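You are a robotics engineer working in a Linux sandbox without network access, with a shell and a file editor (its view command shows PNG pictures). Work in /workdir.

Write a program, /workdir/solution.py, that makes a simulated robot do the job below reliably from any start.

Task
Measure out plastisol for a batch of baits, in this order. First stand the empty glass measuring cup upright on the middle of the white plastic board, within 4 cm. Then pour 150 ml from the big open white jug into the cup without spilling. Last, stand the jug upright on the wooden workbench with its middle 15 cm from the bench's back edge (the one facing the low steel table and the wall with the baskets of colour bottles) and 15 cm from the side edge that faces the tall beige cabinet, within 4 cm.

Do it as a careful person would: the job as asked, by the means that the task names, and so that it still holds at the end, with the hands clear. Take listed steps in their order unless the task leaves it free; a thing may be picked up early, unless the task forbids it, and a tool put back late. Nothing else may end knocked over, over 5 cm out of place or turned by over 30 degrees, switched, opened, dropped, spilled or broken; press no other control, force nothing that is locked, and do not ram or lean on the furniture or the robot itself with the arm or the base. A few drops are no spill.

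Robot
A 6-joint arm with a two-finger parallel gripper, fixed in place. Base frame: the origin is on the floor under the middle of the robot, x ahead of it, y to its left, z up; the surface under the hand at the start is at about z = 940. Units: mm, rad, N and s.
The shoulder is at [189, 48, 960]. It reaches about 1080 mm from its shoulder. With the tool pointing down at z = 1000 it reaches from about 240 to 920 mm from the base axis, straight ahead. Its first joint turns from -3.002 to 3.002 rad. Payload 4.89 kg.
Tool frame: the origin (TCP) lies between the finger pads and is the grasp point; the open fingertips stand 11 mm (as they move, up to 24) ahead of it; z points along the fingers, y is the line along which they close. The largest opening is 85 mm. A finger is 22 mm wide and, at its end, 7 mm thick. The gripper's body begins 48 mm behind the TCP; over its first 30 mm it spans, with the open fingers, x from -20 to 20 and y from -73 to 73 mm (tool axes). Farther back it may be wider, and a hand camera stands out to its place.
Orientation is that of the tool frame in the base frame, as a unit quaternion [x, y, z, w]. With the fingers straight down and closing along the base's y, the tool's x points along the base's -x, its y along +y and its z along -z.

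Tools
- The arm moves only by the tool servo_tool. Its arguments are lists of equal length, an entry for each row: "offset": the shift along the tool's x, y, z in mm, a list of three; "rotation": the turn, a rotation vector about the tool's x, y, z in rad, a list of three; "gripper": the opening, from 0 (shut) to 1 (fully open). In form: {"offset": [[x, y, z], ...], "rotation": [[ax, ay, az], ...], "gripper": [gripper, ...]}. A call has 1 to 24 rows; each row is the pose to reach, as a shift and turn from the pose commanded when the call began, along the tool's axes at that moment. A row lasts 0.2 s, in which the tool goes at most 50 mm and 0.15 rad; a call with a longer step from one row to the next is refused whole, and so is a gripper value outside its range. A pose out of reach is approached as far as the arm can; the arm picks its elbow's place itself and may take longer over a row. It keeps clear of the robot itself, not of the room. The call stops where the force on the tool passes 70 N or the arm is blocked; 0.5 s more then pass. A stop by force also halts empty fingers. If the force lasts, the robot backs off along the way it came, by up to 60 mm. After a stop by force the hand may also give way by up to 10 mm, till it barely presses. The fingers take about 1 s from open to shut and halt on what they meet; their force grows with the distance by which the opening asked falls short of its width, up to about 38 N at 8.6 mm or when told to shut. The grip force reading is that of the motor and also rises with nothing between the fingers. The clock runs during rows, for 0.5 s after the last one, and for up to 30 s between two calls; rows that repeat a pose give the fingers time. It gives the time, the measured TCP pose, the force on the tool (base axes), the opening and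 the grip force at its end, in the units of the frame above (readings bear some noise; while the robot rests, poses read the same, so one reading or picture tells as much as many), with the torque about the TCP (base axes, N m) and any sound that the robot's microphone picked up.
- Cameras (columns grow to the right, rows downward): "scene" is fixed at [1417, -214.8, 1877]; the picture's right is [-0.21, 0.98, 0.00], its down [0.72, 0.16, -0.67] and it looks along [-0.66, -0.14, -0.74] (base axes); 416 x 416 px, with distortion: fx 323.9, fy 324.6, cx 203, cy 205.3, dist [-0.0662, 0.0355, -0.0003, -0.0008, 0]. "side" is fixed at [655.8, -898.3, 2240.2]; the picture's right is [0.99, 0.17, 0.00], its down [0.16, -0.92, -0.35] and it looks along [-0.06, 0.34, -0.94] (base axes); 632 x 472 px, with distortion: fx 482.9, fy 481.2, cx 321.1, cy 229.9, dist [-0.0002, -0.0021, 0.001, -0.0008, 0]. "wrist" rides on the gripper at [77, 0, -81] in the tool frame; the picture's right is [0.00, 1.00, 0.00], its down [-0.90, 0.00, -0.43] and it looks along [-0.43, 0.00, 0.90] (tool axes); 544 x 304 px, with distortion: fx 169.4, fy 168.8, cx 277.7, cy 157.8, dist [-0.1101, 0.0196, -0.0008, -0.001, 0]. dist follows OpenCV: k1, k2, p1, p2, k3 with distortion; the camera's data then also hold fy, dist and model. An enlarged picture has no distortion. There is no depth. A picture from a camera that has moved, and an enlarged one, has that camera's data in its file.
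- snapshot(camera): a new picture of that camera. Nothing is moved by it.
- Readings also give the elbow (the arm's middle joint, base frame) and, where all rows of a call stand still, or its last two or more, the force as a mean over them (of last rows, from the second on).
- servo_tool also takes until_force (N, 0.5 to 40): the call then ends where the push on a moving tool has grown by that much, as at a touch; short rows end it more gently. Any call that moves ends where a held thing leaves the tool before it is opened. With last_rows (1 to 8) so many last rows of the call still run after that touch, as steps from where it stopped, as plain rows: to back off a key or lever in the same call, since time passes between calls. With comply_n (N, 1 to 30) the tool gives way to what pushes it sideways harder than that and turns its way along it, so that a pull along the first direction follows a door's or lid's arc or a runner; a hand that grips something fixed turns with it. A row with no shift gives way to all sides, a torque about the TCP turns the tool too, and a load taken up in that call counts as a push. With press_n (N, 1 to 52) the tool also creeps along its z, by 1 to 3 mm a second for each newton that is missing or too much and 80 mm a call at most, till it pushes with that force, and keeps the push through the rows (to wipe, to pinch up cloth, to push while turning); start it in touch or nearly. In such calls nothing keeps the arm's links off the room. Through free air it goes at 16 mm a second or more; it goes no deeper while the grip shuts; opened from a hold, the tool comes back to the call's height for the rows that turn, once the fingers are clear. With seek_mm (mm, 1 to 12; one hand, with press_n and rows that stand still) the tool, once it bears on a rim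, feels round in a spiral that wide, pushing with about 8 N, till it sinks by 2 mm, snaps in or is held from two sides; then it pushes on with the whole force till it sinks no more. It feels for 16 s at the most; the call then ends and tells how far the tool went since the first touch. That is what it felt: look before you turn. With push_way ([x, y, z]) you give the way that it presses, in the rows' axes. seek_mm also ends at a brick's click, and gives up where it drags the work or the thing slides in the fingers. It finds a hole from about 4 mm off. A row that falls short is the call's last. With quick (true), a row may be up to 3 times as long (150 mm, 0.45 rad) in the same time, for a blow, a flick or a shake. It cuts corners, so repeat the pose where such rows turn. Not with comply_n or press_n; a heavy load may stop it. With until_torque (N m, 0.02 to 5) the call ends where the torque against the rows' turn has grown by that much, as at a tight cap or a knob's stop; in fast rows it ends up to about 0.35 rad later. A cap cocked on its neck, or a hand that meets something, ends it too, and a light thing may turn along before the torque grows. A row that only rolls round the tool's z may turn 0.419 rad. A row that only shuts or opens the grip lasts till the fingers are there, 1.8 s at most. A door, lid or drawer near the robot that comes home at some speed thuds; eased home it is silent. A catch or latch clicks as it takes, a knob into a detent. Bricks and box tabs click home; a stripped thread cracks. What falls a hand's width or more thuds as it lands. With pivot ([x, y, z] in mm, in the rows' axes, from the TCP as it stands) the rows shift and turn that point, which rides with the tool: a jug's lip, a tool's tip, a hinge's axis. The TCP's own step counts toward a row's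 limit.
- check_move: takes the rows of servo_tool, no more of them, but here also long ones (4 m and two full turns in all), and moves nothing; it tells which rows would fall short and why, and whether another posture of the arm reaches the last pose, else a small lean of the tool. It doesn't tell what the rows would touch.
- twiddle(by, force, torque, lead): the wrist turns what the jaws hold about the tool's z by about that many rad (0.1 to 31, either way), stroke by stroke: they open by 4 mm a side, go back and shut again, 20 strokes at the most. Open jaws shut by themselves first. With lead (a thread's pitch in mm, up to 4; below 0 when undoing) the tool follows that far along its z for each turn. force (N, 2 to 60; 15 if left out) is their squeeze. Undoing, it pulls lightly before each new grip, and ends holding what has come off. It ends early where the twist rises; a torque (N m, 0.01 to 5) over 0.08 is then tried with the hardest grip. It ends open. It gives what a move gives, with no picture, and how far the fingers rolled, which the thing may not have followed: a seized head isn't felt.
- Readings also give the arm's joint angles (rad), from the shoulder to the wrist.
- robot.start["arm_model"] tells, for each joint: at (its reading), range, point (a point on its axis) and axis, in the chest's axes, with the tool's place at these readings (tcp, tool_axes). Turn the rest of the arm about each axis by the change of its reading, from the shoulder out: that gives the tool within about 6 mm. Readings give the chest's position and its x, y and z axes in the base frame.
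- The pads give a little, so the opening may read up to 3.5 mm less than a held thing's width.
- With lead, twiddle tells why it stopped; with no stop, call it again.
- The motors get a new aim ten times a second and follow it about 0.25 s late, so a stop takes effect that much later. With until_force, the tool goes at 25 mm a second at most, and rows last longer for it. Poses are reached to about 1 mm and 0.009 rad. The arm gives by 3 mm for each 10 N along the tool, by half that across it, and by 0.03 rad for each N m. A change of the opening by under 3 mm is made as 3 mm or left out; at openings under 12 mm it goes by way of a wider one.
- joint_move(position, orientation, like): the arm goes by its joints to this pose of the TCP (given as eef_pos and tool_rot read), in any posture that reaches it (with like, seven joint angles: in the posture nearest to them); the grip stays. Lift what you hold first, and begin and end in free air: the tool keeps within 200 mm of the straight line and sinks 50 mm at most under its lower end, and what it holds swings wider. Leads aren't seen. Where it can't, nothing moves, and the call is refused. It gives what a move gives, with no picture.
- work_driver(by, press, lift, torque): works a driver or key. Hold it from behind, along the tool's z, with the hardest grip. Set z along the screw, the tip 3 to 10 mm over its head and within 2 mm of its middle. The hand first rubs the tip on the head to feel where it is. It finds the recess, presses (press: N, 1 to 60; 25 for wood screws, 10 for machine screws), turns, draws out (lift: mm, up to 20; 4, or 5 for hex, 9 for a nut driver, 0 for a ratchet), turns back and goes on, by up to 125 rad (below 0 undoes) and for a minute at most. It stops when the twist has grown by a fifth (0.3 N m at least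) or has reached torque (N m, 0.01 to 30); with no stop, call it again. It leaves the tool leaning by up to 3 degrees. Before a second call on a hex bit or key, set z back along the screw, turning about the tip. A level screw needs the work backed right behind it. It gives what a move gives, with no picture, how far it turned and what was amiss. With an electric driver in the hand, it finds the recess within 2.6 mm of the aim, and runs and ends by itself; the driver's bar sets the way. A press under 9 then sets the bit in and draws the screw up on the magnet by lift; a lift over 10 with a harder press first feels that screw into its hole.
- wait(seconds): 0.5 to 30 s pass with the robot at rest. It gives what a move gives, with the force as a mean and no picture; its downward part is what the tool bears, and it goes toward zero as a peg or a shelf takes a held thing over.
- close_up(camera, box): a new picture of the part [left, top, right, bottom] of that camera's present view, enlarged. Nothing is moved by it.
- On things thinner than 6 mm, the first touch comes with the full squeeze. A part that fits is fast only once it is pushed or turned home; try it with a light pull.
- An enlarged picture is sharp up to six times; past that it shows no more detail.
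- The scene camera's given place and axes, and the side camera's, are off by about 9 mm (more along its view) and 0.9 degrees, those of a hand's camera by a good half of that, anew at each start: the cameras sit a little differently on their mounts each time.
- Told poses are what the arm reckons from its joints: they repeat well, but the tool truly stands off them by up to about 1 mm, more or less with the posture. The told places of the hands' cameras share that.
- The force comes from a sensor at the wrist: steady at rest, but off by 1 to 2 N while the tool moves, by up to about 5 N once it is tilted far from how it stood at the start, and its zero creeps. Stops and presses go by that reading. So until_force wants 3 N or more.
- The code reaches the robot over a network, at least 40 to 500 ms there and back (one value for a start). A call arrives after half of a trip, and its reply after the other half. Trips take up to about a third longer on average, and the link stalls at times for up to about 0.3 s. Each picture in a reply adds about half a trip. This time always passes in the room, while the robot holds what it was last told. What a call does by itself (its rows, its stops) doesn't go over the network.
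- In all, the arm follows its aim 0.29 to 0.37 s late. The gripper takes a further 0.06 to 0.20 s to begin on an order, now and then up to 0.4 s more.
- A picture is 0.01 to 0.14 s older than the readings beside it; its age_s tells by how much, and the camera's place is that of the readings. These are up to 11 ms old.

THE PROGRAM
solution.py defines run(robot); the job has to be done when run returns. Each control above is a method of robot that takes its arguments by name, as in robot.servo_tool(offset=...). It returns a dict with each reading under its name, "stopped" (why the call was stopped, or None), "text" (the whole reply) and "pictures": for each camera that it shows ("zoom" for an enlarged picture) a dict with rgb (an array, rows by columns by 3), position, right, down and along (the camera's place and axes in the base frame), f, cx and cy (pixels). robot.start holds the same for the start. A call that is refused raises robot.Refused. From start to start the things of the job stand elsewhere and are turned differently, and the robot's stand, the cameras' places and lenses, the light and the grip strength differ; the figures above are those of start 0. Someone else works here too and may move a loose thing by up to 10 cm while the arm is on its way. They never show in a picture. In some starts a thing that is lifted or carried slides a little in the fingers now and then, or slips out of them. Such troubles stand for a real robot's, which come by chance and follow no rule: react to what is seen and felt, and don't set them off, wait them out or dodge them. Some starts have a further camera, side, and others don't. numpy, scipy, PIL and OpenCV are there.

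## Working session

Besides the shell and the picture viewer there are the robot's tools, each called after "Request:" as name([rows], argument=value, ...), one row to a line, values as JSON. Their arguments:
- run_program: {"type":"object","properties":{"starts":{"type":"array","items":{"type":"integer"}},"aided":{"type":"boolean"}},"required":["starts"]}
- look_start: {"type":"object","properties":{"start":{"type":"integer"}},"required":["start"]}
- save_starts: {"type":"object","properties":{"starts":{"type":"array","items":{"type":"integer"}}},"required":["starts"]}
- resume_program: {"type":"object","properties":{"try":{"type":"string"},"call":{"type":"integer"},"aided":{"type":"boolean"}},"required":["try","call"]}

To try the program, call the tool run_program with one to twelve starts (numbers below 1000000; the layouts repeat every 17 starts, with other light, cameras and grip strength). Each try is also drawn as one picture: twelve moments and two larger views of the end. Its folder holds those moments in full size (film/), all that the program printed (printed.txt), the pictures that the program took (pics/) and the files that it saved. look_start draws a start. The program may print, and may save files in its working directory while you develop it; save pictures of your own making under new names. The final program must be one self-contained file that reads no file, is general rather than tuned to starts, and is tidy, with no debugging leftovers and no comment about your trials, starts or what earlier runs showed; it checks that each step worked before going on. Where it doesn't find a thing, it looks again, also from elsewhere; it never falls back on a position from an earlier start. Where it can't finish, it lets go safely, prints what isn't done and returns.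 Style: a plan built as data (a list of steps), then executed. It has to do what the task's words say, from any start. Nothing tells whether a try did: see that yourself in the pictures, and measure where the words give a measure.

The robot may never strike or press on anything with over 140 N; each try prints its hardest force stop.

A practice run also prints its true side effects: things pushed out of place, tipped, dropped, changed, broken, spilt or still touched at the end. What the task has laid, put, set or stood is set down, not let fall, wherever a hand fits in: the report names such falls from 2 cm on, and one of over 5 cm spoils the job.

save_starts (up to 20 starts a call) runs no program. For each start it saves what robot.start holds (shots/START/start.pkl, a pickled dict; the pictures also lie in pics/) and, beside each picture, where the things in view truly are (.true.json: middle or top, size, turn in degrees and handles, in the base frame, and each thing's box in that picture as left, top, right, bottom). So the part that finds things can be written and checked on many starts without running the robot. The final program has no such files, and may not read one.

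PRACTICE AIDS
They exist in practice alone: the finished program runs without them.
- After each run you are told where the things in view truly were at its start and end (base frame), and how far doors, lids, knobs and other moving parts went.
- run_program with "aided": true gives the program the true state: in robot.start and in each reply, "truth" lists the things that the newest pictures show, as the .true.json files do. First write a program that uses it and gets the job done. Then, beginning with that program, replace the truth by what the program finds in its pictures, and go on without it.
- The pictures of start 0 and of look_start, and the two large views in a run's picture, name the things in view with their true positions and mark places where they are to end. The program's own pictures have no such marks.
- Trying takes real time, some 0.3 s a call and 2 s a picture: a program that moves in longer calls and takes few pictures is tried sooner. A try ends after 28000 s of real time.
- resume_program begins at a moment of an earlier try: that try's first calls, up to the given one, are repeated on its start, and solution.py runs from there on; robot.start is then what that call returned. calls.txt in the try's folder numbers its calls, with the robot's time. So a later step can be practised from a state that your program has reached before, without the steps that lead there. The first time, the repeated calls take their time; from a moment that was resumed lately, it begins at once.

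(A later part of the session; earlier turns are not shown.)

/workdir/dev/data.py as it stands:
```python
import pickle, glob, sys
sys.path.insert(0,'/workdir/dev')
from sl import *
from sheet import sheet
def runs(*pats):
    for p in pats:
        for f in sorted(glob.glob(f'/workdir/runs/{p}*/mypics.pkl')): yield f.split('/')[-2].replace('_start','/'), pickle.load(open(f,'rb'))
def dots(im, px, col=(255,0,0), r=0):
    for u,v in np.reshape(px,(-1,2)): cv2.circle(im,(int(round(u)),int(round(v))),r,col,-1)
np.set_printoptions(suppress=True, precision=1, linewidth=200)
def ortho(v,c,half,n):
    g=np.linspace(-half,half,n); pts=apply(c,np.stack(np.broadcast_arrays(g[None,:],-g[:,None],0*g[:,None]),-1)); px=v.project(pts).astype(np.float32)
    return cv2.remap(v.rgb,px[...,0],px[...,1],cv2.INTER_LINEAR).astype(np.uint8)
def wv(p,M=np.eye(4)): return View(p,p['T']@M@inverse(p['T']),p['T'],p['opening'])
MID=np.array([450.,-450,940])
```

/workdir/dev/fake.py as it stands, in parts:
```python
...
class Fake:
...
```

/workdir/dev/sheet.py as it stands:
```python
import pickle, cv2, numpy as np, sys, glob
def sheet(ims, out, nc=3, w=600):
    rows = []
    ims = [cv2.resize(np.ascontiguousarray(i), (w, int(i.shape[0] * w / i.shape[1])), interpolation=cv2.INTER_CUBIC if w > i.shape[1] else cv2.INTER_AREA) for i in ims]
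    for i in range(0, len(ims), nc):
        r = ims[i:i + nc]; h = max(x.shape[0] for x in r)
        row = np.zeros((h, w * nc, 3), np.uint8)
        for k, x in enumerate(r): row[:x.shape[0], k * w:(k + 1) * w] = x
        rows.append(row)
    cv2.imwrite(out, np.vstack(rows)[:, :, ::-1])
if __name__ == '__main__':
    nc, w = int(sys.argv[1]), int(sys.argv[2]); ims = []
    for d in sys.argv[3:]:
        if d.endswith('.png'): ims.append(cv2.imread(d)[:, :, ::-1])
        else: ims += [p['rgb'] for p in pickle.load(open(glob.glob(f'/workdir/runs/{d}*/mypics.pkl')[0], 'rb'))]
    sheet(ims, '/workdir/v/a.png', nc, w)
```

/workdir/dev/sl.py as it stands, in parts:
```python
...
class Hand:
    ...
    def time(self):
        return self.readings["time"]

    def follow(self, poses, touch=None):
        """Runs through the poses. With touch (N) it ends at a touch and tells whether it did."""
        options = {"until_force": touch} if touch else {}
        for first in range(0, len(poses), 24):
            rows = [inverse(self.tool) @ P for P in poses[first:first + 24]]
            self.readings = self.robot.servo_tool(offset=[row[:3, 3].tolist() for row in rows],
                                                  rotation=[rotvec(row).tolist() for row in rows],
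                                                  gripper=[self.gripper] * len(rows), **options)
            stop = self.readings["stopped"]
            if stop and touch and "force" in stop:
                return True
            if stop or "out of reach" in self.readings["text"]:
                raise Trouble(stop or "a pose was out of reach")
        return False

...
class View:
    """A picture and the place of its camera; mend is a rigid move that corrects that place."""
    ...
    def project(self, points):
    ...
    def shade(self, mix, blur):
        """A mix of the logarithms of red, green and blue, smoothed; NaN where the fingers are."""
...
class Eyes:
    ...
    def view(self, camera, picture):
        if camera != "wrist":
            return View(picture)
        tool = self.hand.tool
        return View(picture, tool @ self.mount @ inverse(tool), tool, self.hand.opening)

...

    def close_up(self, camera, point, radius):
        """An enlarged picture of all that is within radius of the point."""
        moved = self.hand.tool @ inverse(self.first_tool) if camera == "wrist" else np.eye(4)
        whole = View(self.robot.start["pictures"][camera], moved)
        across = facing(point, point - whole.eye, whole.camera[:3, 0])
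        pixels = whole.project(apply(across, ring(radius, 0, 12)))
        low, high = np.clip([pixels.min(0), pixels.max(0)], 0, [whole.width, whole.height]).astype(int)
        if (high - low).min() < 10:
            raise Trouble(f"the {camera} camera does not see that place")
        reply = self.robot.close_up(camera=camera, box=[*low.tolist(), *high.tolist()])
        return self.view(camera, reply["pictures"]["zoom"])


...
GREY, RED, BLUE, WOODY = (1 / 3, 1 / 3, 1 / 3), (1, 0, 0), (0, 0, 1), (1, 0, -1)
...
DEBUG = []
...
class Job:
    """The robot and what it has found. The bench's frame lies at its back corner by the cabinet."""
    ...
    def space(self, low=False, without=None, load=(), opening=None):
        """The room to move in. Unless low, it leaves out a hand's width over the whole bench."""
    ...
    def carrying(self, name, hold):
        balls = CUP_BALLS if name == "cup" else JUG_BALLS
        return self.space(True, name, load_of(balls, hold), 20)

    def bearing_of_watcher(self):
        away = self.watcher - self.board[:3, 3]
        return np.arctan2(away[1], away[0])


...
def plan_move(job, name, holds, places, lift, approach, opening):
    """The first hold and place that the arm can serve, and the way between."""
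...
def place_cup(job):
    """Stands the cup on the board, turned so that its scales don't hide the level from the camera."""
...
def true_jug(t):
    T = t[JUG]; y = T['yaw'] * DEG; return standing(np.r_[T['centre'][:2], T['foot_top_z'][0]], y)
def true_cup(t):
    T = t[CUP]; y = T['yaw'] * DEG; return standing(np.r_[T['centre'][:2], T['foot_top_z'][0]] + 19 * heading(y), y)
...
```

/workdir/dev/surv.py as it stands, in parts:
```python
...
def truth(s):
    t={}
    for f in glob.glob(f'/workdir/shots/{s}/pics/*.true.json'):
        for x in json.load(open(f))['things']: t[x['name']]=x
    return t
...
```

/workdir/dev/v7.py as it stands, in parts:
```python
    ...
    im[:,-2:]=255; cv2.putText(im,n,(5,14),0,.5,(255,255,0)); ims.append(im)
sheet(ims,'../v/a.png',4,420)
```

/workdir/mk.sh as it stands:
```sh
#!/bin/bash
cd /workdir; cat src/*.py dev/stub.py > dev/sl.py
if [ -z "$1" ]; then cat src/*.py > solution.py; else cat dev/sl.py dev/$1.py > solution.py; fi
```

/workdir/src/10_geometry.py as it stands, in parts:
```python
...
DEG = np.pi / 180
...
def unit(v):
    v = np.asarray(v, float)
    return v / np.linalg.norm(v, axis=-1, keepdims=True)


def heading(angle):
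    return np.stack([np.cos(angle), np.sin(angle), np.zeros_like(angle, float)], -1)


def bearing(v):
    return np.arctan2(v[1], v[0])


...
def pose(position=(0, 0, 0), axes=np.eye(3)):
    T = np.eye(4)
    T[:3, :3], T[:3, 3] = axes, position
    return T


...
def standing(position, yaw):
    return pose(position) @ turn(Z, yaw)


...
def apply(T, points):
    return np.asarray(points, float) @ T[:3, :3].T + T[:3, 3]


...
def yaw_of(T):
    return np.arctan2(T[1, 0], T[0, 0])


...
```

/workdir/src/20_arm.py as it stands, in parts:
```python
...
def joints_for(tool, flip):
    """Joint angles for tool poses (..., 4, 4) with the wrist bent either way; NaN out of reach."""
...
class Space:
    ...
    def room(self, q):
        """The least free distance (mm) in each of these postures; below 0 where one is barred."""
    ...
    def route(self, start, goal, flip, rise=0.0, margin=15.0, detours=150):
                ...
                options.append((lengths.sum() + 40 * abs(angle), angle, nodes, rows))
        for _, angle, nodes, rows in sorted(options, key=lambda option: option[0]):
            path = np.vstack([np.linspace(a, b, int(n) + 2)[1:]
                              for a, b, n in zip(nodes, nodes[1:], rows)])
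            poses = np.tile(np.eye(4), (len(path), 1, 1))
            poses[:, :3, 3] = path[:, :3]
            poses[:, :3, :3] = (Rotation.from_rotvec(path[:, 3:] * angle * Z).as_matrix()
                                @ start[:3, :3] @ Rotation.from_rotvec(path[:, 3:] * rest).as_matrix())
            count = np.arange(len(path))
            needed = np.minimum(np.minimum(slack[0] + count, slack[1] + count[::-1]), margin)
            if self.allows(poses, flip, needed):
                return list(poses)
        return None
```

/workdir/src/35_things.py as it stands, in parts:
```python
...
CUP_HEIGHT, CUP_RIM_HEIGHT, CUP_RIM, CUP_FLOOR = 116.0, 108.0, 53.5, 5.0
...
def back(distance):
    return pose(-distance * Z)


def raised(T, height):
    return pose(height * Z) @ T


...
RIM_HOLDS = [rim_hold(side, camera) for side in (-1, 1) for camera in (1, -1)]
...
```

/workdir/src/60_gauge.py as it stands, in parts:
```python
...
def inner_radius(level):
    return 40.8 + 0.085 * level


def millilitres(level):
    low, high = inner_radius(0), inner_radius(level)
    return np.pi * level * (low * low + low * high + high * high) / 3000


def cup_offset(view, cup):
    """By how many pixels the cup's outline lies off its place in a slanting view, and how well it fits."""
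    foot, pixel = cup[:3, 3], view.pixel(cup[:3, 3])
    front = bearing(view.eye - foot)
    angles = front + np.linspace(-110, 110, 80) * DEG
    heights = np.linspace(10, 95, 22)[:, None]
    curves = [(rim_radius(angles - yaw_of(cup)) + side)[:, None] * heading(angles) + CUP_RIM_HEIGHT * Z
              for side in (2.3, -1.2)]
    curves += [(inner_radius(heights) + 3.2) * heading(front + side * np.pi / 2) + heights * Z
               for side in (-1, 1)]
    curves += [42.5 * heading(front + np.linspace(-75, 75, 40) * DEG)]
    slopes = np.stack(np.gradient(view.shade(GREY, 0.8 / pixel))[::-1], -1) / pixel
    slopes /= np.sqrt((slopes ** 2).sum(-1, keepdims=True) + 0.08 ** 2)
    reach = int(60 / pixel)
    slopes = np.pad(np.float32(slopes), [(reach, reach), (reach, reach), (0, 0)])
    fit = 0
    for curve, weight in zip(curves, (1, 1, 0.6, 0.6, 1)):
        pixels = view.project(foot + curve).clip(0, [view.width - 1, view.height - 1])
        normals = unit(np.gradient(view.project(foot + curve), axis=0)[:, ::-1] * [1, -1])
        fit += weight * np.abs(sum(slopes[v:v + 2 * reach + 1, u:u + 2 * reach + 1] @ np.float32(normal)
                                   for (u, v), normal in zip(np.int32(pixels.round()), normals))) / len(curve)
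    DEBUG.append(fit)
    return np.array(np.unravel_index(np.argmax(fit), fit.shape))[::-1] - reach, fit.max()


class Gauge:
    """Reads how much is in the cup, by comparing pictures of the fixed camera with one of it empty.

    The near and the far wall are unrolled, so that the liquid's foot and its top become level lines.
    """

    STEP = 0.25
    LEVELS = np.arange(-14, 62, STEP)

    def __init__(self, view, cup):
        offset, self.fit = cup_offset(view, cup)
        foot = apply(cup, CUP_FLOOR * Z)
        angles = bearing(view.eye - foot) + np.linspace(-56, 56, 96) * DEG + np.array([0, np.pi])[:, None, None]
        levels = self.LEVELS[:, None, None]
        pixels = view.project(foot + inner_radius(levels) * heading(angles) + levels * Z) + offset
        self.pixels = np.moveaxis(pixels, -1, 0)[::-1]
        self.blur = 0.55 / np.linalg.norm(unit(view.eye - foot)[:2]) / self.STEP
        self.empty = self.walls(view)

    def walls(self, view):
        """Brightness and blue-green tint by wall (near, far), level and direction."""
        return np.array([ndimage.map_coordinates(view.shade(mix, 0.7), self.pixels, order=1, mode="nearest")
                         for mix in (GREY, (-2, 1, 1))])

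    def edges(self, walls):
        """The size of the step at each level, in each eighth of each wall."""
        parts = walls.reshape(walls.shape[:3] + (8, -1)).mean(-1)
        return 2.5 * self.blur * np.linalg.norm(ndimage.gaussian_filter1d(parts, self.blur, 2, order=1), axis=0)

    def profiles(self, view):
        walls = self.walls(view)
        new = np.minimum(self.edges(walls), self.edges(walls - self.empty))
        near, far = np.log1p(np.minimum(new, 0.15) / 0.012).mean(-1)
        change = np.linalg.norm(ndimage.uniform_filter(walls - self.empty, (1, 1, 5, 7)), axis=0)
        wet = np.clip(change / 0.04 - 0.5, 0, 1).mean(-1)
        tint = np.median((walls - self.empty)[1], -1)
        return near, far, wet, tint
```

View /workdir/v/a.png

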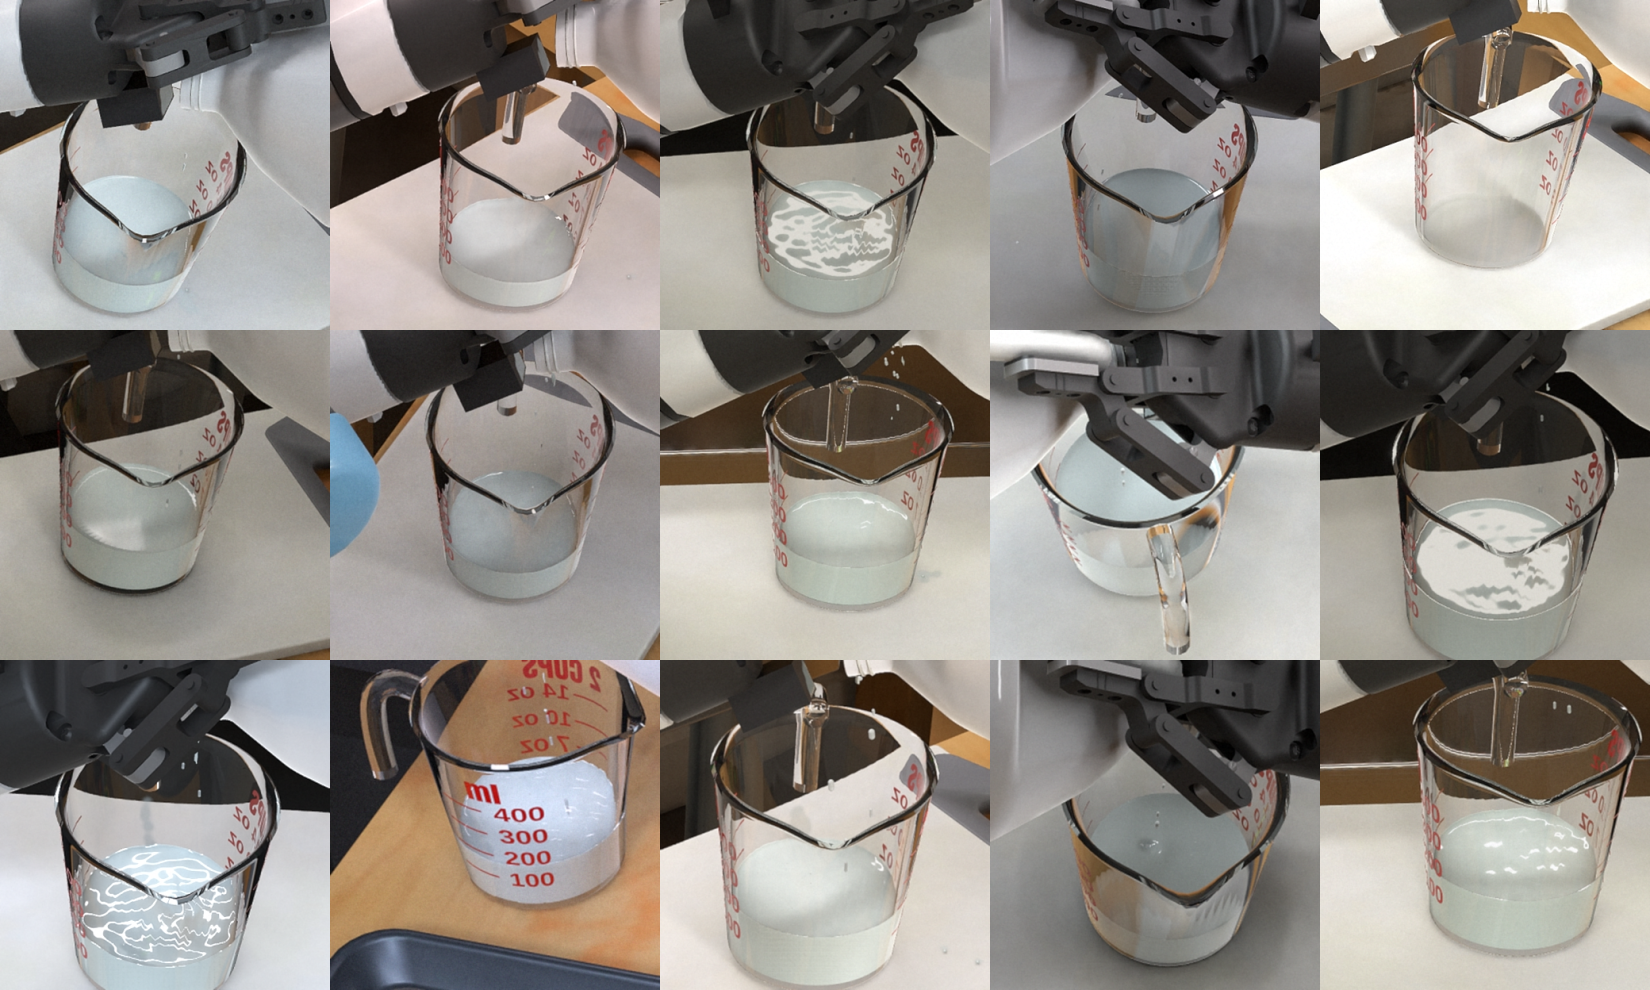

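```bash
cd /workdir/dev; cat > t2.py <<'E'
from data import *
for f in sorted(glob.glob('/workdir/runs/03[89]*/log.pkl')):
    L=pickle.load(open(f,'rb')); ww=[];wc=[];ws=[]
    for a,b,c in zip(L,L[1:],L[2:]):
        if b['tag']!='pour': continue
        if b['name']=='wait' and a['time']: ww.append(b['time']-a['time'])
        if a['name']=='wait' and b['name']=='close_up' and c['name']=='wait': wc.append(c['time']-a['time'])
        if a['name']=='wait' and b['name']=='servo_tool': ws.append(b['time']-a['time'])
    if ww: print(f.split('/')[-2], 'wait %.2f±%.2f'%(np.mean(ww),np.std(ww)), 'pic+wait',np.round(wc[:7],1), 'servo %.2f'%np.mean(ws))
P=pickle.load(open(f.replace('log','mypics'),'rb')); p=P[-1]; print({k:v for k,v in p.items() if k not in('rgb','truth','T')}, p['rgb'].shape)
E
python t2.py; tail -12 ../runs/039_start32/calls.txt | cut -c1-200; cat ../runs/039_start{27,29,32}/printed.txt | grep -A1 '^W'
```

```text
038_start20 wait 1.05±0.05 pic+wait [] servo nan
038_start22 wait 1.19±0.03 pic+wait [] servo nan
038_start23 wait 1.26±0.05 pic+wait [] servo nan
038_start24 wait 1.15±0.05 pic+wait [] servo nan
038_start25 wait 1.20±0.05 pic+wait [] servo nan
038_start28 wait 1.33±0.05 pic+wait [] servo nan
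038_start30 wait 1.05±0.05 pic+wait [] servo nan
038_start32 wait 1.09±0.04 pic+wait [] servo nan
039_start21 wait 1.09±0.03 pic+wait [1.1 1.2 1.1] servo 0.90
039_start23 wait 1.26±0.07 pic+wait [1.5 1.6] servo 1.26
039_start26 wait 1.14±0.05 pic+wait [1.4 1.3 1.4] servo 0.93
039_start27 wait 1.21±0.03 pic+wait [1.5 1.5 1.5] servo 1.00
039_start29 wait 1.21±0.02 pic+wait [1.5 1.6 1.5] servo 1.06
039_start31 wait 1.21±0.03 pic+wait [1.6] servo 1.10
039_start32 wait 1.09±0.07 pic+wait [1.2 1.2 1.2 1.2 1.2] servo 0.94
{'position': array([  546. , -1510. ,  1717.1]), 'right': array([ 1. , -0.1,  0. ]), 'down': array([-0. , -0.6, -0.8]), 'along': array([ 0.1,  0.8, -0.6]), 'f': 2760.3, 'cx': -125.6, 'cy': 479.9, 'age_s': 0.043, 'tag': 'end', 'cam': 'scene', 'kind': 'close_up', 'time': 181.4, 'opening': 32.3} (416, 416, 3)
125 165.4 s snapshot
126 168.7 s servo_tool
127 168.7 s snapshot
128 171.1 s servo_tool
129 174.3 s servo_tool
130 177.2 s servo_tool
131 180.3 s servo_tool
132 181.4 s joint_move
133 181.5 s snapshot
134 181.6 s close_up
135 181.7 s close_up
136 183.7 s servo_tool
W 5.6 az 185 cam -83 cupyaw 0 grip 26
hold 98 19 [-81.   2.  76.] [-1.  0. 17.]; sag 8; | 104.6: 0(0) | 106.2: 0(0) | 106.6: 0(0) | 108.2: 0(0) | 108.8: 0(0) | 109.8: 0(0) | 110.8: 30(77) 19(106) 14(127) 9(141) 
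--
W 6.7 az 140 cam -130 cupyaw -124 grip 27
hold 119 17 [-75.  -2.  80.] [ 3.  0. 18.]; sag 6; | 103.1: 0(0) | 103.5: 0(0) | 104.9: 0(0) | 105.7: 0(0) | 106.6: 0(0) | 108.1: 0(0) | 108.4: 0(0) | 110.1: 30(79) 17(105) 10(121) 9(135) 
--
W 7.2 az 170 cam -102 cupyaw -93 grip 25
hold 128 18 [-77.   1.  78.] [ 1.  0. 17.]; sag 6; | 101.6: 0(0) | 102.4: 0(0) | 103.6: 0(0) | 104.7: 0(0) | 105.5: 0(0) | 106.9: 0(0) | 107.3: 0(0) | 108.8: 26(61) 18(82) 15(100) 14(117) 12(131) 11(144) 
numpy/_core/fromnumeric.py:3860: RuntimeWarning: Mean of empty slice.
  return _methods._mean(a, axis=axis, dtype=dtype,
numpy/_core/_methods.py:144: RuntimeWarning: invalid value encountered in scalar divide
  ret = ret.dtype.type(ret / rcount)
```

```bash
cd /workdir; python - <<'E'
s=open('src/60_gauge.py').read()
a=s.index('class Gauge')
s=s[:a]+'''class Gauge:
    """Reads how much is in the cup, by comparing pictures of the fixed camera with one of it empty.

    The near and the far wall are unrolled, so that the liquid's foot and its top become level lines.
    """

    STEP = 0.25
    LEVELS = np.arange(-14, 62, STEP)

    def __init__(self, view, cup):
        self.offset, self.fit = cup_offset(view, cup)
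        foot = apply(cup, CUP_FLOOR * Z)
        angles = bearing(view.eye - foot) + np.linspace(-56, 56, 96) * DEG + np.array([0, np.pi])[:, None, None]
        levels = self.LEVELS[:, None, None]
        pixels = view.project(foot + inner_radius(levels) * heading(angles) + levels * Z) + self.offset
        self.pixels = np.moveaxis(pixels, -1, 0)[::-1]
        elevation = np.arcsin(unit(view.eye - foot)[2])
        self.blur = 0.55 / np.cos(elevation) / self.STEP
        self.refraction = int((0.5 + 2.4 * np.tan(elevation)) / self.STEP)
        self.empty = self.walls(view)
        self.top = -np.abs(self.LEVELS)
        self.foot = -((self.LEVELS + 0.8) / 2.5) ** 2

    def walls(self, view):
        """Brightness and blue-green tint by wall (near, far), level and direction."""
        return np.array([ndimage.map_coordinates(view.shade(mix, 0.7), self.pixels, order=1, mode="nearest")
                         for mix in (GREY, (-2, 1, 1))])

    def edges(self, walls):
        """The size of the step at each level, in each eighth of each wall."""
        parts = walls.reshape(walls.shape[:3] + (8, -1)).mean(-1)
        return 2.5 * self.blur * np.linalg.norm(ndimage.gaussian_filter1d(parts, self.blur, 2, order=1), axis=0)

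    def profiles(self, view):
        walls = self.walls(view)
        new = np.minimum(self.edges(walls), self.edges(walls - self.empty))
        near, far = np.log1p(np.minimum(new, 0.15) / 0.012).mean(-1)
        change = np.linalg.norm(ndimage.uniform_filter(walls - self.empty, (1, 1, 5, 7)), axis=0)
        wet = np.clip(change / 0.04 - 0.5, 0, 1).mean(-1)
        tint = np.median((walls - self.empty)[1], -1)
        return near, far, wet, tint


'''
open('src/60_gauge.py','w').write(s)
E
./mk.sh d2; cd dev; cat > v8.py <<'E'
from data import *
ims=[]
for n,P in runs('038','039'):
    e=[p for p in P if p['tag']=='empty']
    if not e: continue
    p=e[0]; c=true_cup(p['truth']); g=Gauge(View(p),c)
    F=[p for p in P if p['tag'] in('pour','back')]; row=[]
    for q in (F[-3] if len(F)>2 else F[0],F[-1]):
        v=View(q); W=np.stack([ndimage.map_coordinates(v.rgb[...,k],g.pixels,order=1,mode='nearest') for k in range(3)],-1)[:,::-1]
        W=np.hstack(list(W)); m=np.median(W,(0,1)); W=np.uint8(np.clip((W-m)*3+128,0,255)).copy()
        im=np.zeros((len(g.LEVELS),70,3),np.uint8)
        near,far,wet,tint=g.profiles(v); y=np.arange(len(near))[::-1]
        for val,col in ((wet[1]*60,(60,60,255)),(tint[0]*300,(150,150,0)),(far*25,(0,200,0)),(near*25,(255,255,255))): cv2.polylines(im,[np.int32(np.c_[val.clip(0,68),y])],False,col)
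        row+=[W,im]
    im=np.hstack(row)
    for z in (0,27): im[len(near)-1-int((z+14)*4),::8]=(255,0,0)
    im[:,-2:]=255; cv2.putText(im,n,(5,14),0,.5,(255,0,0)); ims.append(im)
sheet(ims,'../v/a.png',3,524)
E
python v8.py
```

```text
(no output)
```

View /workdir/v/a.png

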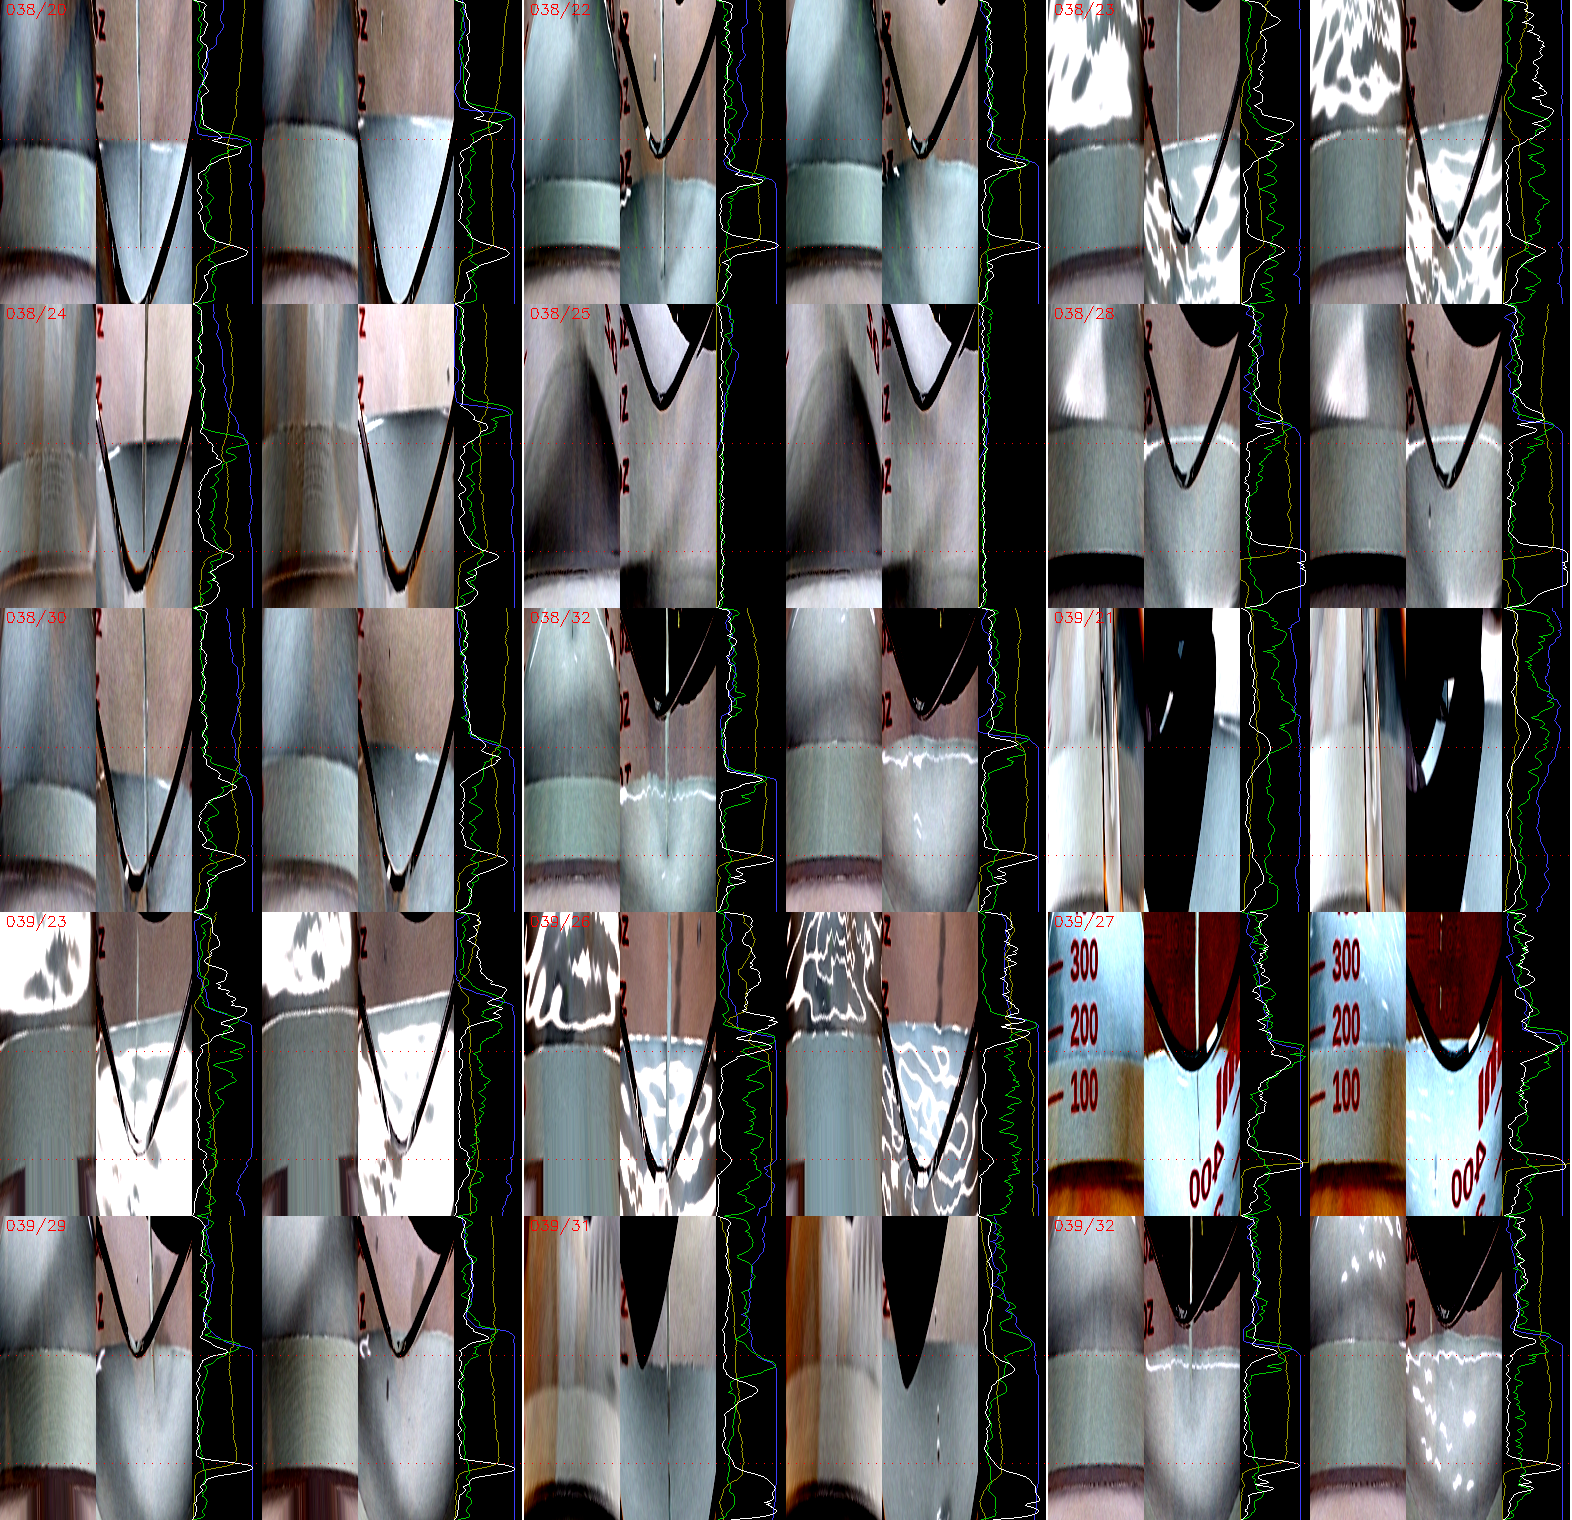

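```bash
cd /workdir; python - <<'E'
s=open('src/60_gauge.py').read()
a=s.index('class Gauge')
s=s[:a].replace("    DEBUG.append(fit)\n","")+'''class Gauge:
    """Reads how much is in the cup, by comparing pictures of the fixed camera with one of it empty.

    The near and the far wall are unrolled, so that the liquid's foot and its top become level lines.
    """

    STEP = 0.25
    LEVELS = np.arange(-14, 62, STEP)

    def __init__(self, view, cup):
        self.offset, self.fit = cup_offset(view, cup)
        floor = apply(cup, CUP_FLOOR * Z)
        angles = bearing(view.eye - floor) + np.linspace(-56, 56, 96) * DEG + np.array([0, np.pi])[:, None, None]
        levels = self.LEVELS[:, None, None]
        pixels = view.project(floor + inner_radius(levels) * heading(angles) + levels * Z) + self.offset
        self.pixels = np.moveaxis(pixels, -1, 0)[::-1]
        slope = np.arcsin(unit(view.eye - floor)[2])
        self.blur = 0.55 / np.cos(slope) / self.STEP
        # What is seen through the glass seems lower than it is.
        self.refraction = 3 * (np.tan(slope + 0.08) - np.tan(np.arcsin(np.sin(slope + 0.08) / 1.5)))
        self.foot_odds = -((self.LEVELS + self.refraction - 0.8) * np.cos(slope) / 1.8) ** 2
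        self.feet = [0 * self.LEVELS]
        self.empty = self.walls(view)

    def walls(self, view):
        """Brightness and blue-green tint by wall (near, far), level and direction."""
        return np.array([ndimage.map_coordinates(view.shade(mix, 0.7), self.pixels, order=1, mode="nearest")
                         for mix in (GREY, (-2, 1, 1))])

    def steps(self, walls):
        """The step in brightness and tint at each level, in each eighth of each wall."""
        parts = walls.reshape(walls.shape[:3] + (8, -1)).mean(-1)
        return 2.5 * self.blur * ndimage.gaussian_filter1d(parts, self.blur, 2, order=1)

    def above(self, profile, height):
        return np.interp(self.LEVELS + height, self.LEVELS, profile)

    def lines(self, steps):
        """How clearly a level or slightly slanting line runs across a wall, at each level."""
        parts = np.log1p(np.minimum(steps, 0.15) / 0.012).T
        return np.max([np.mean([self.above(part, rise) for part, rise in zip(parts, np.linspace(-slant, slant, 8))], 0)
                       for slant in self.blur * self.STEP * np.arange(-2, 3)], 0)

    def read(self, view):
        """How wet the cup looks (0 to 1), amounts in ml and how well each of them fits the picture."""
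        walls = self.walls(view)
        changes = self.steps(walls - self.empty)
        near, far = map(self.lines, np.minimum(*np.linalg.norm([self.steps(walls), changes], axis=1)))
        changed = np.linalg.norm(ndimage.uniform_filter(walls - self.empty, (1, 1, 5, 7)), axis=0)
        near_wet, far_wet = np.clip(changed / 0.04 - 0.5, 0, 1).mean(-1)
        wetness = near_wet[(self.LEVELS > 2) & (self.LEVELS < 35)].mean()
        if wetness > 0.5:
            self.feet.append(self.lines(np.maximum(changes[1, 0], 0)))
        foot = self.LEVELS[np.argmax(self.foot_odds + np.mean(self.feet, 0))]
        # The top is the lowest strong line on the near wall; above it, the far wall is as it was.
        crossed = np.maximum.accumulate(np.where(self.LEVELS > foot + 4, near, 0))
        far_wet = ndimage.uniform_filter1d(far_wet, 12)
        ending = 0.5 * far + 1.5 * (self.above(far_wet, -2) - self.above(far_wet, 2.5))
        ending = np.max([self.above(ending, rise) for rise in np.linspace(0, self.refraction + 1, 9)], 0)
        fits = near + ending - 0.7 * np.maximum(self.above(crossed, -3.5), np.median(near) + 0.3)
        return wetness, millilitres(self.LEVELS - foot), fits


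'''
open('src/60_gauge.py','w').write(s)
E
./mk.sh d2; cd dev; cat > v9.py <<'E'
from data import *
import time
for n,P in runs('038','039'):
    e=[p for p in P if p['tag']=='empty']
    if not e: continue
    p=e[0]; c=true_cup(p['truth']); g=Gauge(View(p),c)
    F=[p for p in P if p['tag'] in('pour','back')][-7:]; print(n,'refr %.1f'%g.refraction,end=' ')
    for q in F:
        t=time.process_time(); w,ml,f=g.read(View(q)); t=time.process_time()-t; ok=ml>12; k=np.argmax(np.where(ok,f,-9)); print('%.1f:%.0f(%.1f)'%(w,ml[k],f[k]-f[ok&(abs(ml-ml[k])>15)].max()),end=' ')
    print('foot %.1f'%np.interp(0,ml,g.LEVELS),'cpu %.3f'%t)
E
python v9.py; cat ../runs/039_start*/printed.txt | grep -A1 '^W' | grep -o '| [0-9.]*: [^|]*$'
```

```text
038/20 refr 2.3 0.0:21(0.0) 0.0:18(0.0) 0.0:74(0.0) 1.0:95(1.7) 1.0:141(1.6) 1.0:170(1.6) 1.0:176(1.6) foot -1.5 cpu 0.008
038/22 refr 1.2 0.0:191(0.0) 0.0:197(0.0) 0.0:112(0.0) 1.0:51(1.1) 1.0:93(1.2) 1.0:113(1.3) 1.0:113(1.6) foot 0.0 cpu 0.008
038/23 refr 1.7 0.0:71(0.0) 0.0:264(0.0) 1.0:82(0.4) 0.9:113(0.7) 0.9:145(0.5) 1.0:168(0.5) 1.0:171(0.4) foot -1.5 cpu 0.008
038/24 refr 2.0 0.6:162(0.0) 0.7:307(0.0) 0.7:286(0.0) 1.0:81(0.9) 1.0:138(0.7) 1.0:176(0.9) 1.0:185(0.7) foot -1.2 cpu 0.008
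038/25 refr 1.0 0.0:291(0.0) 0.0:332(0.0) 0.0:325(0.0) 0.0:280(0.0) 0.0:282(0.1) 0.0:283(0.0) 0.0:185(0.0) foot -0.2 cpu 0.008
038/28 refr 1.4 1.0:81(1.5) 1.0:126(1.4) 1.0:154(1.6) 1.0:182(1.4) 1.0:189(0.2) 1.0:185(0.4) 1.0:188(0.2) foot -1.0 cpu 0.010
038/30 refr 2.0 0.2:340(0.1) 0.3:171(0.1) 0.3:355(0.0) 1.0:57(0.5) 1.0:103(1.3) 1.0:133(1.5) 1.0:141(1.3) foot -1.5 cpu 0.009
038/32 refr 1.0 0.0:282(0.1) 0.0:328(0.0) 0.0:283(0.0) 1.0:60(1.0) 1.0:108(1.6) 1.0:149(1.9) 1.0:158(1.7) foot -0.8 cpu 0.009
039/21 refr 5.0 0.9:13(0.2) 0.8:13(0.2) 0.9:13(0.2) 0.9:157(0.5) 0.9:171(0.3) 0.9:186(0.2) 0.8:206(0.1) foot -4.5 cpu 0.008
039/23 refr 1.7 1.0:139(1.4) 1.0:157(0.9) 1.0:167(0.2) 1.0:191(0.2) 1.0:213(0.8) 1.0:219(0.6) foot -1.2 cpu 0.008
039/26 refr 1.9 1.0:118(1.0) 1.0:146(0.6) 1.0:162(1.4) 1.0:177(0.5) 1.0:183(1.1) foot -1.2 cpu 0.009
039/27 refr 1.5 1.0:98(0.9) 1.0:123(1.2) 1.0:141(0.8) 1.0:155(1.0) 1.0:162(1.4) foot -1.0 cpu 0.009
039/29 refr 1.1 1.0:118(1.6) 1.0:145(1.4) 1.0:164(1.4) 1.0:177(1.3) 1.0:183(1.5) foot -1.0 cpu 0.008
039/31 refr 3.9 1.0:30(0.4) 1.0:38(0.3) 1.0:64(0.6) 1.0:93(1.0) 1.0:123(0.9) 1.0:151(1.1) 0.9:155(0.7) foot -3.8 cpu 0.009
039/32 refr 1.0 1.0:92(1.9) 1.0:115(2.2) 1.0:133(2.1) 1.0:148(1.8) 1.0:158(1.6) 1.0:165(1.8) 1.0:173(1.3) foot -0.8 cpu 0.009
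| 112.7: 25(97) 19(120) 15(136) 
| 113.9: 5(153) 
| 112.0: 34(81) 20(109) 17(131) 9(143) 
| 110.8: 30(77) 19(106) 14(127) 9(141) 
| 110.1: 30(79) 17(105) 10(121) 9(135) 
| 110.3: 11(140) 
| 108.8: 26(61) 18(82) 15(100) 14(117) 12(131) 11(144) 
```

```bash
cd /workdir/dev; cat > v10.py <<'E'
from data import *
for n,P in runs('039_start27'):
    print([p['tag'] for p in P][-12:])
    F=[p for p in P if p['cam']=='scene'][-2:]
    sheet([p['rgb'][100:340,100:400] for p in F],'../v/a.png',2,780)
E
python v10.py; tail -5 ../runs/039_start27/printed.txt
```

```text
['near jug', 'hold', 'hold', 'hold', 'hold', 'empty', 'pour', 'pour', 'pour', 'pour', 'back', 'hold']
                             ~~~~~~~~~~~^^^^^^^^^^^
  File "solution.py", line 769, in plan_return
    raise Trouble("the arm finds no way to take the jug back")
<run_path>.Trouble: the arm finds no way to take the jug back
```

View /workdir/v/a.png

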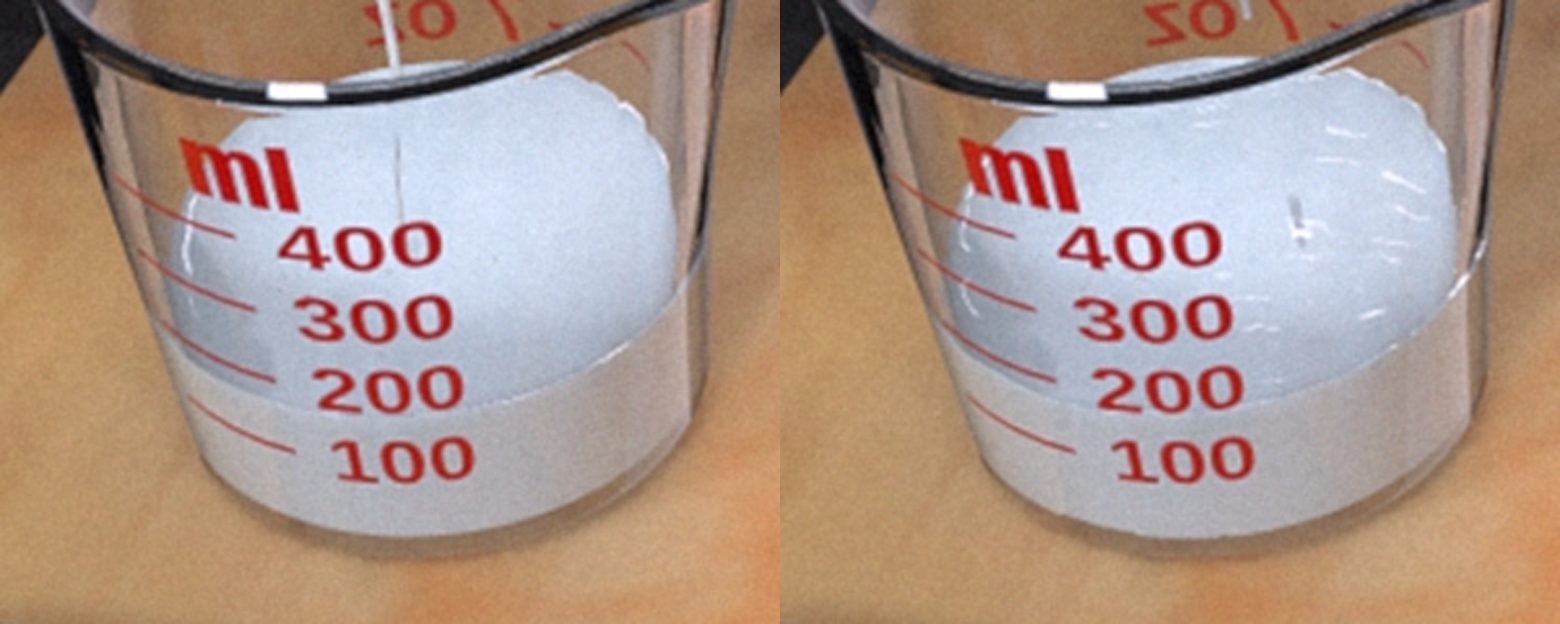

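```bash
cd /workdir/dev; grep -ho "spot_[a-z_]*(.*\|mount_error(.*" v[1-6].py | cut -c1-230; cat ../runs/039_start27/printed.txt | head -20 | cut -c1-300; python - <<'E'
from data import *
L=pickle.load(open('/workdir/runs/039_start27/log.pkl','rb'))
last=None
for l in L[:60]:
    t=l['truth']; c=true_cup(t); j=true_jug(t); s=(tuple(c[:3,3].round()),round(yaw_of(c)/DEG),tuple(j[:3,3].round()),round(yaw_of(j)/DEG))
    if s!=last: print(l['time'],l['tag'],np.array(s[0]),s[1],np.array(s[2]),s[3],t['workbench top']['top']); last=s
E
```

```text
mount_error([wv(p) for p in S],MID)
spot_bench(V,MID); D,r2=spot_board(V,B@pose([450,-250,11]),330)
spot_cup(V,B@pose([250,-250,0]),[(330,5,0,1),(6,2,180,20)]); print('%.0f %.2f'%(gap(C,true_cup(t))[0],r),end=' ')
spot_cup([wv(p,M)],c@standing([3.3,-4.2,0],1.),[(15,2,180,10),(2,.7,8,2),(.6,.3,2,1)])
spot_jug_body(V,B@pose([250,-250,0]),330); print('jug %.0f %.2f'%(gap(J,true_jug(t))[0],r),end=' ')
spot_jug_body([v],c@standing([3.3,-4.2,0],1.),30); K,r2=spot_jug_mouth(v,J); H,r3=spot_jug_handle(v,K)
spot_bench(V,MID)
spot_cup([v],c,[(110,3,0,1),(3,1,0,1)]); print('C %.0f %.2f'%(gap(C,c)[0],r),end=' ')
spot_jug_body([v],c,110); print('J %.0f %.2f'%(gap(C,c)[0],r),end=' ')
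spot_hold(v); c=apply(inverse(p['T']),p['truth'][JUG]['centre']); e=apply(inverse(sagged(s,d)),144*Z)
spot_hold(wv(p,MM[n])); c=apply(inverse(p['T']),p['truth'][JUG]['centre']); e=apply(inverse(sagged(s,d)),144*Z)
spot_cup([v],c,st); v.centre=v.centre+v.project(apply(C,top))-v.project(apply(c,top))
RETRY 15 the arm finds no way to carry the cup
RETRY 22 the arm finds no way to carry the cup
RETRY 27 the arm finds no way to carry the cup
cup 33 [-398. -128.  -10.]
hold 90 -15 [-32.   0. 111.] [ 1. -0. 17.]; hold 94 15 [-72.  -1.  81.] [ 4. -0. 17.]; sag 4; hold 96 20 [-82.   1.  77.] [-1. -1. 18.]; sag 8; 
W 5.6 az 185 cam -83 cupyaw 0 grip 26
hold 98 19 [-81.   2.  76.] [-1.  0. 17.]; sag 8; | 104.6: 0(0) | 106.2: 0(0) | 106.6: 0(0) | 108.2: 0(0) | 108.8: 0(0) | 109.8: 0(0) | 110.8: 30(77) 19(106) 14(127) 9(141) 
hold 128 20 [-81.   2.  77.] [-1.  0. 19.]; sag 8; ne 877, in run
    retry(fetch_jug); pour(job); return_jug(job, apply(job.bench, JUG_PLACE)); find_jug(job); print('jug', round(job.hand.time), (job.jug[:3, 3] - apply(job.bench, JUG_PLACE)).round())
                                 ~~~~~~~~~~^^^^^^^^^^^^^^^^^^^^^^^^^^^^^^^^^^
  File "solution.py", line 776, in return_jug
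    crossing, swing, place = plan_return(job, spot)
                             ~~~~~~~~~~~^^^^^^^^^^^
  File "solution.py", line 769, in plan_return
    raise Trouble("the arm finds no way to take the jug back")
<run_path>.Trouble: the arm finds no way to take the jug back

0.0  [ 389. -500.  940.] 0 [ 461. -325.  940.] 4 [770.0, -630.0, 940.0]
48.9 near jug [ 389. -500.  940.] 0 [ 462. -325.  970.] 4 [770.0, -630.0, 940.0]
55.7 near jug [ 389. -500.  940.] 0 [ 478. -352.  970.] 114 [770.0, -630.0, 940.0]
60.3 near jug [ 389. -500.  940.] 0 [ 490. -368.  965.] -160 [770.0, -630.0, 940.0]
62.9 near jug [ 389. -500.  940.] 0 [ 491. -368.  940.] -159 [770.0, -630.0, 940.0]
64.4 near jug [ 389. -500.  940.] 0 [ 490. -368.  940.] -159 [770.0, -630.0, 940.0]
85.5 near jug [ 389. -500.  940.] 0 [ 488. -369.  940.] -159 [770.0, -630.0, 940.0]
```

```bash
cd /workdir; sed -i 's/            count = np.arange(len(path))$/            count = 0.4 * np.arange(len(path))/' src/20_arm.py; ./mk.sh d2; cd dev; cat > t3.py <<'E'
from fake import *
R=Fake(10); job=Job(R); job.bench=pose([280,-250,940]); job.board=pose([780,-372,951]); job.cup=standing([389,-500,940],0); job.jug=standing([461,-325,940],4*DEG)
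print(job.bearing_of_watcher()/DEG)
bare=job.space(True,'cup',opening=38)
for h in RIM_HOLDS:
    print([bare.room(joints_for(job.cup@h@back(b),1)).round() for b in (0,85)], job.carrying('cup',h).room(joints_for(raised(job.cup@h,45),1)), [int(min(bare.room(joints_for(standing(job.board[:3,3],job.bearing_of_watcher()+a*DEG)@h@back(b),1))[0] for b in (0,85))) for a in (0,20,-20,180)])
place_cup(job); print(yaw_of(job.cup)/DEG)
E
python t3.py
```

```text
-131.16628006530337
[array([43.]), array([79.])] [32.] [4, 2, 7, -999]
[array([43.]), array([79.])] [32.] [4, 2, 7, -999]
[array([-9.]), array([12.])] [-5.83101338] [-999, -999, -999, -3]
[array([33.]), array([53.])] [32.] [-999, -999, -999, -3]
-151.16628006530337
```

```bash
cd /workdir/dev; cat > t3.py <<'E'
from fake import *
for corner in ((280,-250),(280,-300),(230,-300),(180,-200)):
  R=Fake(10); job=Job(R); job.bench=pose([*corner,940]); job.board=job.bench@pose([500,-122,11]); job.cup=job.bench@standing([109,-250,0],0); job.jug=job.bench@standing([181,-75,0],4*DEG)
  bare=job.space(True,'cup',opening=38); print(corner)
  for h in RIM_HOLDS[::2]:
    print([int(min(bare.room(joints_for(standing(job.board[:3,3],a*DEG)@h@back(b),1))[0] for b in (0,85))) for a in range(-180,180,20)])
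  out=[]
  for a in range(-180,180,20):
    try: t=time.time(); plan_move(job,'cup',RIM_HOLDS,[standing(job.board[:3,3],a*DEG)],45,85,38); out.append(a)
    except Trouble: pass
  print(out)
import collections
print(collections.Counter(tuple(np.array(truth(n)['workbench top']['top'][:2])+[-490,380]) for n in range(20)))
E
python t3.py
```

```text
(280, -250)
[-999, -2, 6, 3, 0, -4, -4, -2, -2, -6, -18, -999, -999, -999, -999, -999, -999, -999]
[-999, -999, -999, -999, -999, -23, 6, 5, 2, -2, -4, -4, -1, -4, -9, -999, -999, -999]
[-140, -60, -40]
(280, -300)
[-999, -999, 9, 6, -1, -8, -8, -9, -11, -19, -999, -999, -999, -999, -999, -999, -999, -999]
[-999, -999, -999, -999, -999, -999, 13, 8, 5, -4, -8, -8, -8, -13, -999, -999, -999, -999]
[-140, -120, -40, -20]
(230, -300)
[-18, 24, 26, 19, 7, 0, -1, -1, 0, -2, -10, -999, -999, -999, -999, -999, -999, -999]
[-999, -999, -999, -999, -14, -47, 28, 25, 15, 5, 0, -1, -1, 0, -4, -13, -999, -999]
[-180, -160, -140, -120, -100, -80, -60, -40, -20, 0]
(180, -200)
[3, 1, 29, 23, 13, 9, 9, 10, 15, 20, 20, 20, 16, 15, 13, 16, 24, 31]
[14, 13, 18, 26, 32, -28, 33, 28, 19, 11, 8, 9, 11, 18, 19, 22, 19, 16]
[-180, -160, -140, -120, -100, -80, -60, -40, -20, 0, 20, 40, 60, 80, 100, 120, 140, 160]
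Counter({(np.float64(280.0), np.float64(-250.0)): 6, (np.float64(230.0), np.float64(-250.0)): 5, (np.float64(180.0), np.float64(-250.0)): 3, (np.float64(180.0), np.float64(-200.0)): 3, (np.float64(280.0), np.float64(-300.0)): 1, (np.float64(230.0), np.float64(-300.0)): 1, (np.float64(230.0), np.float64(-200.0)): 1})
```

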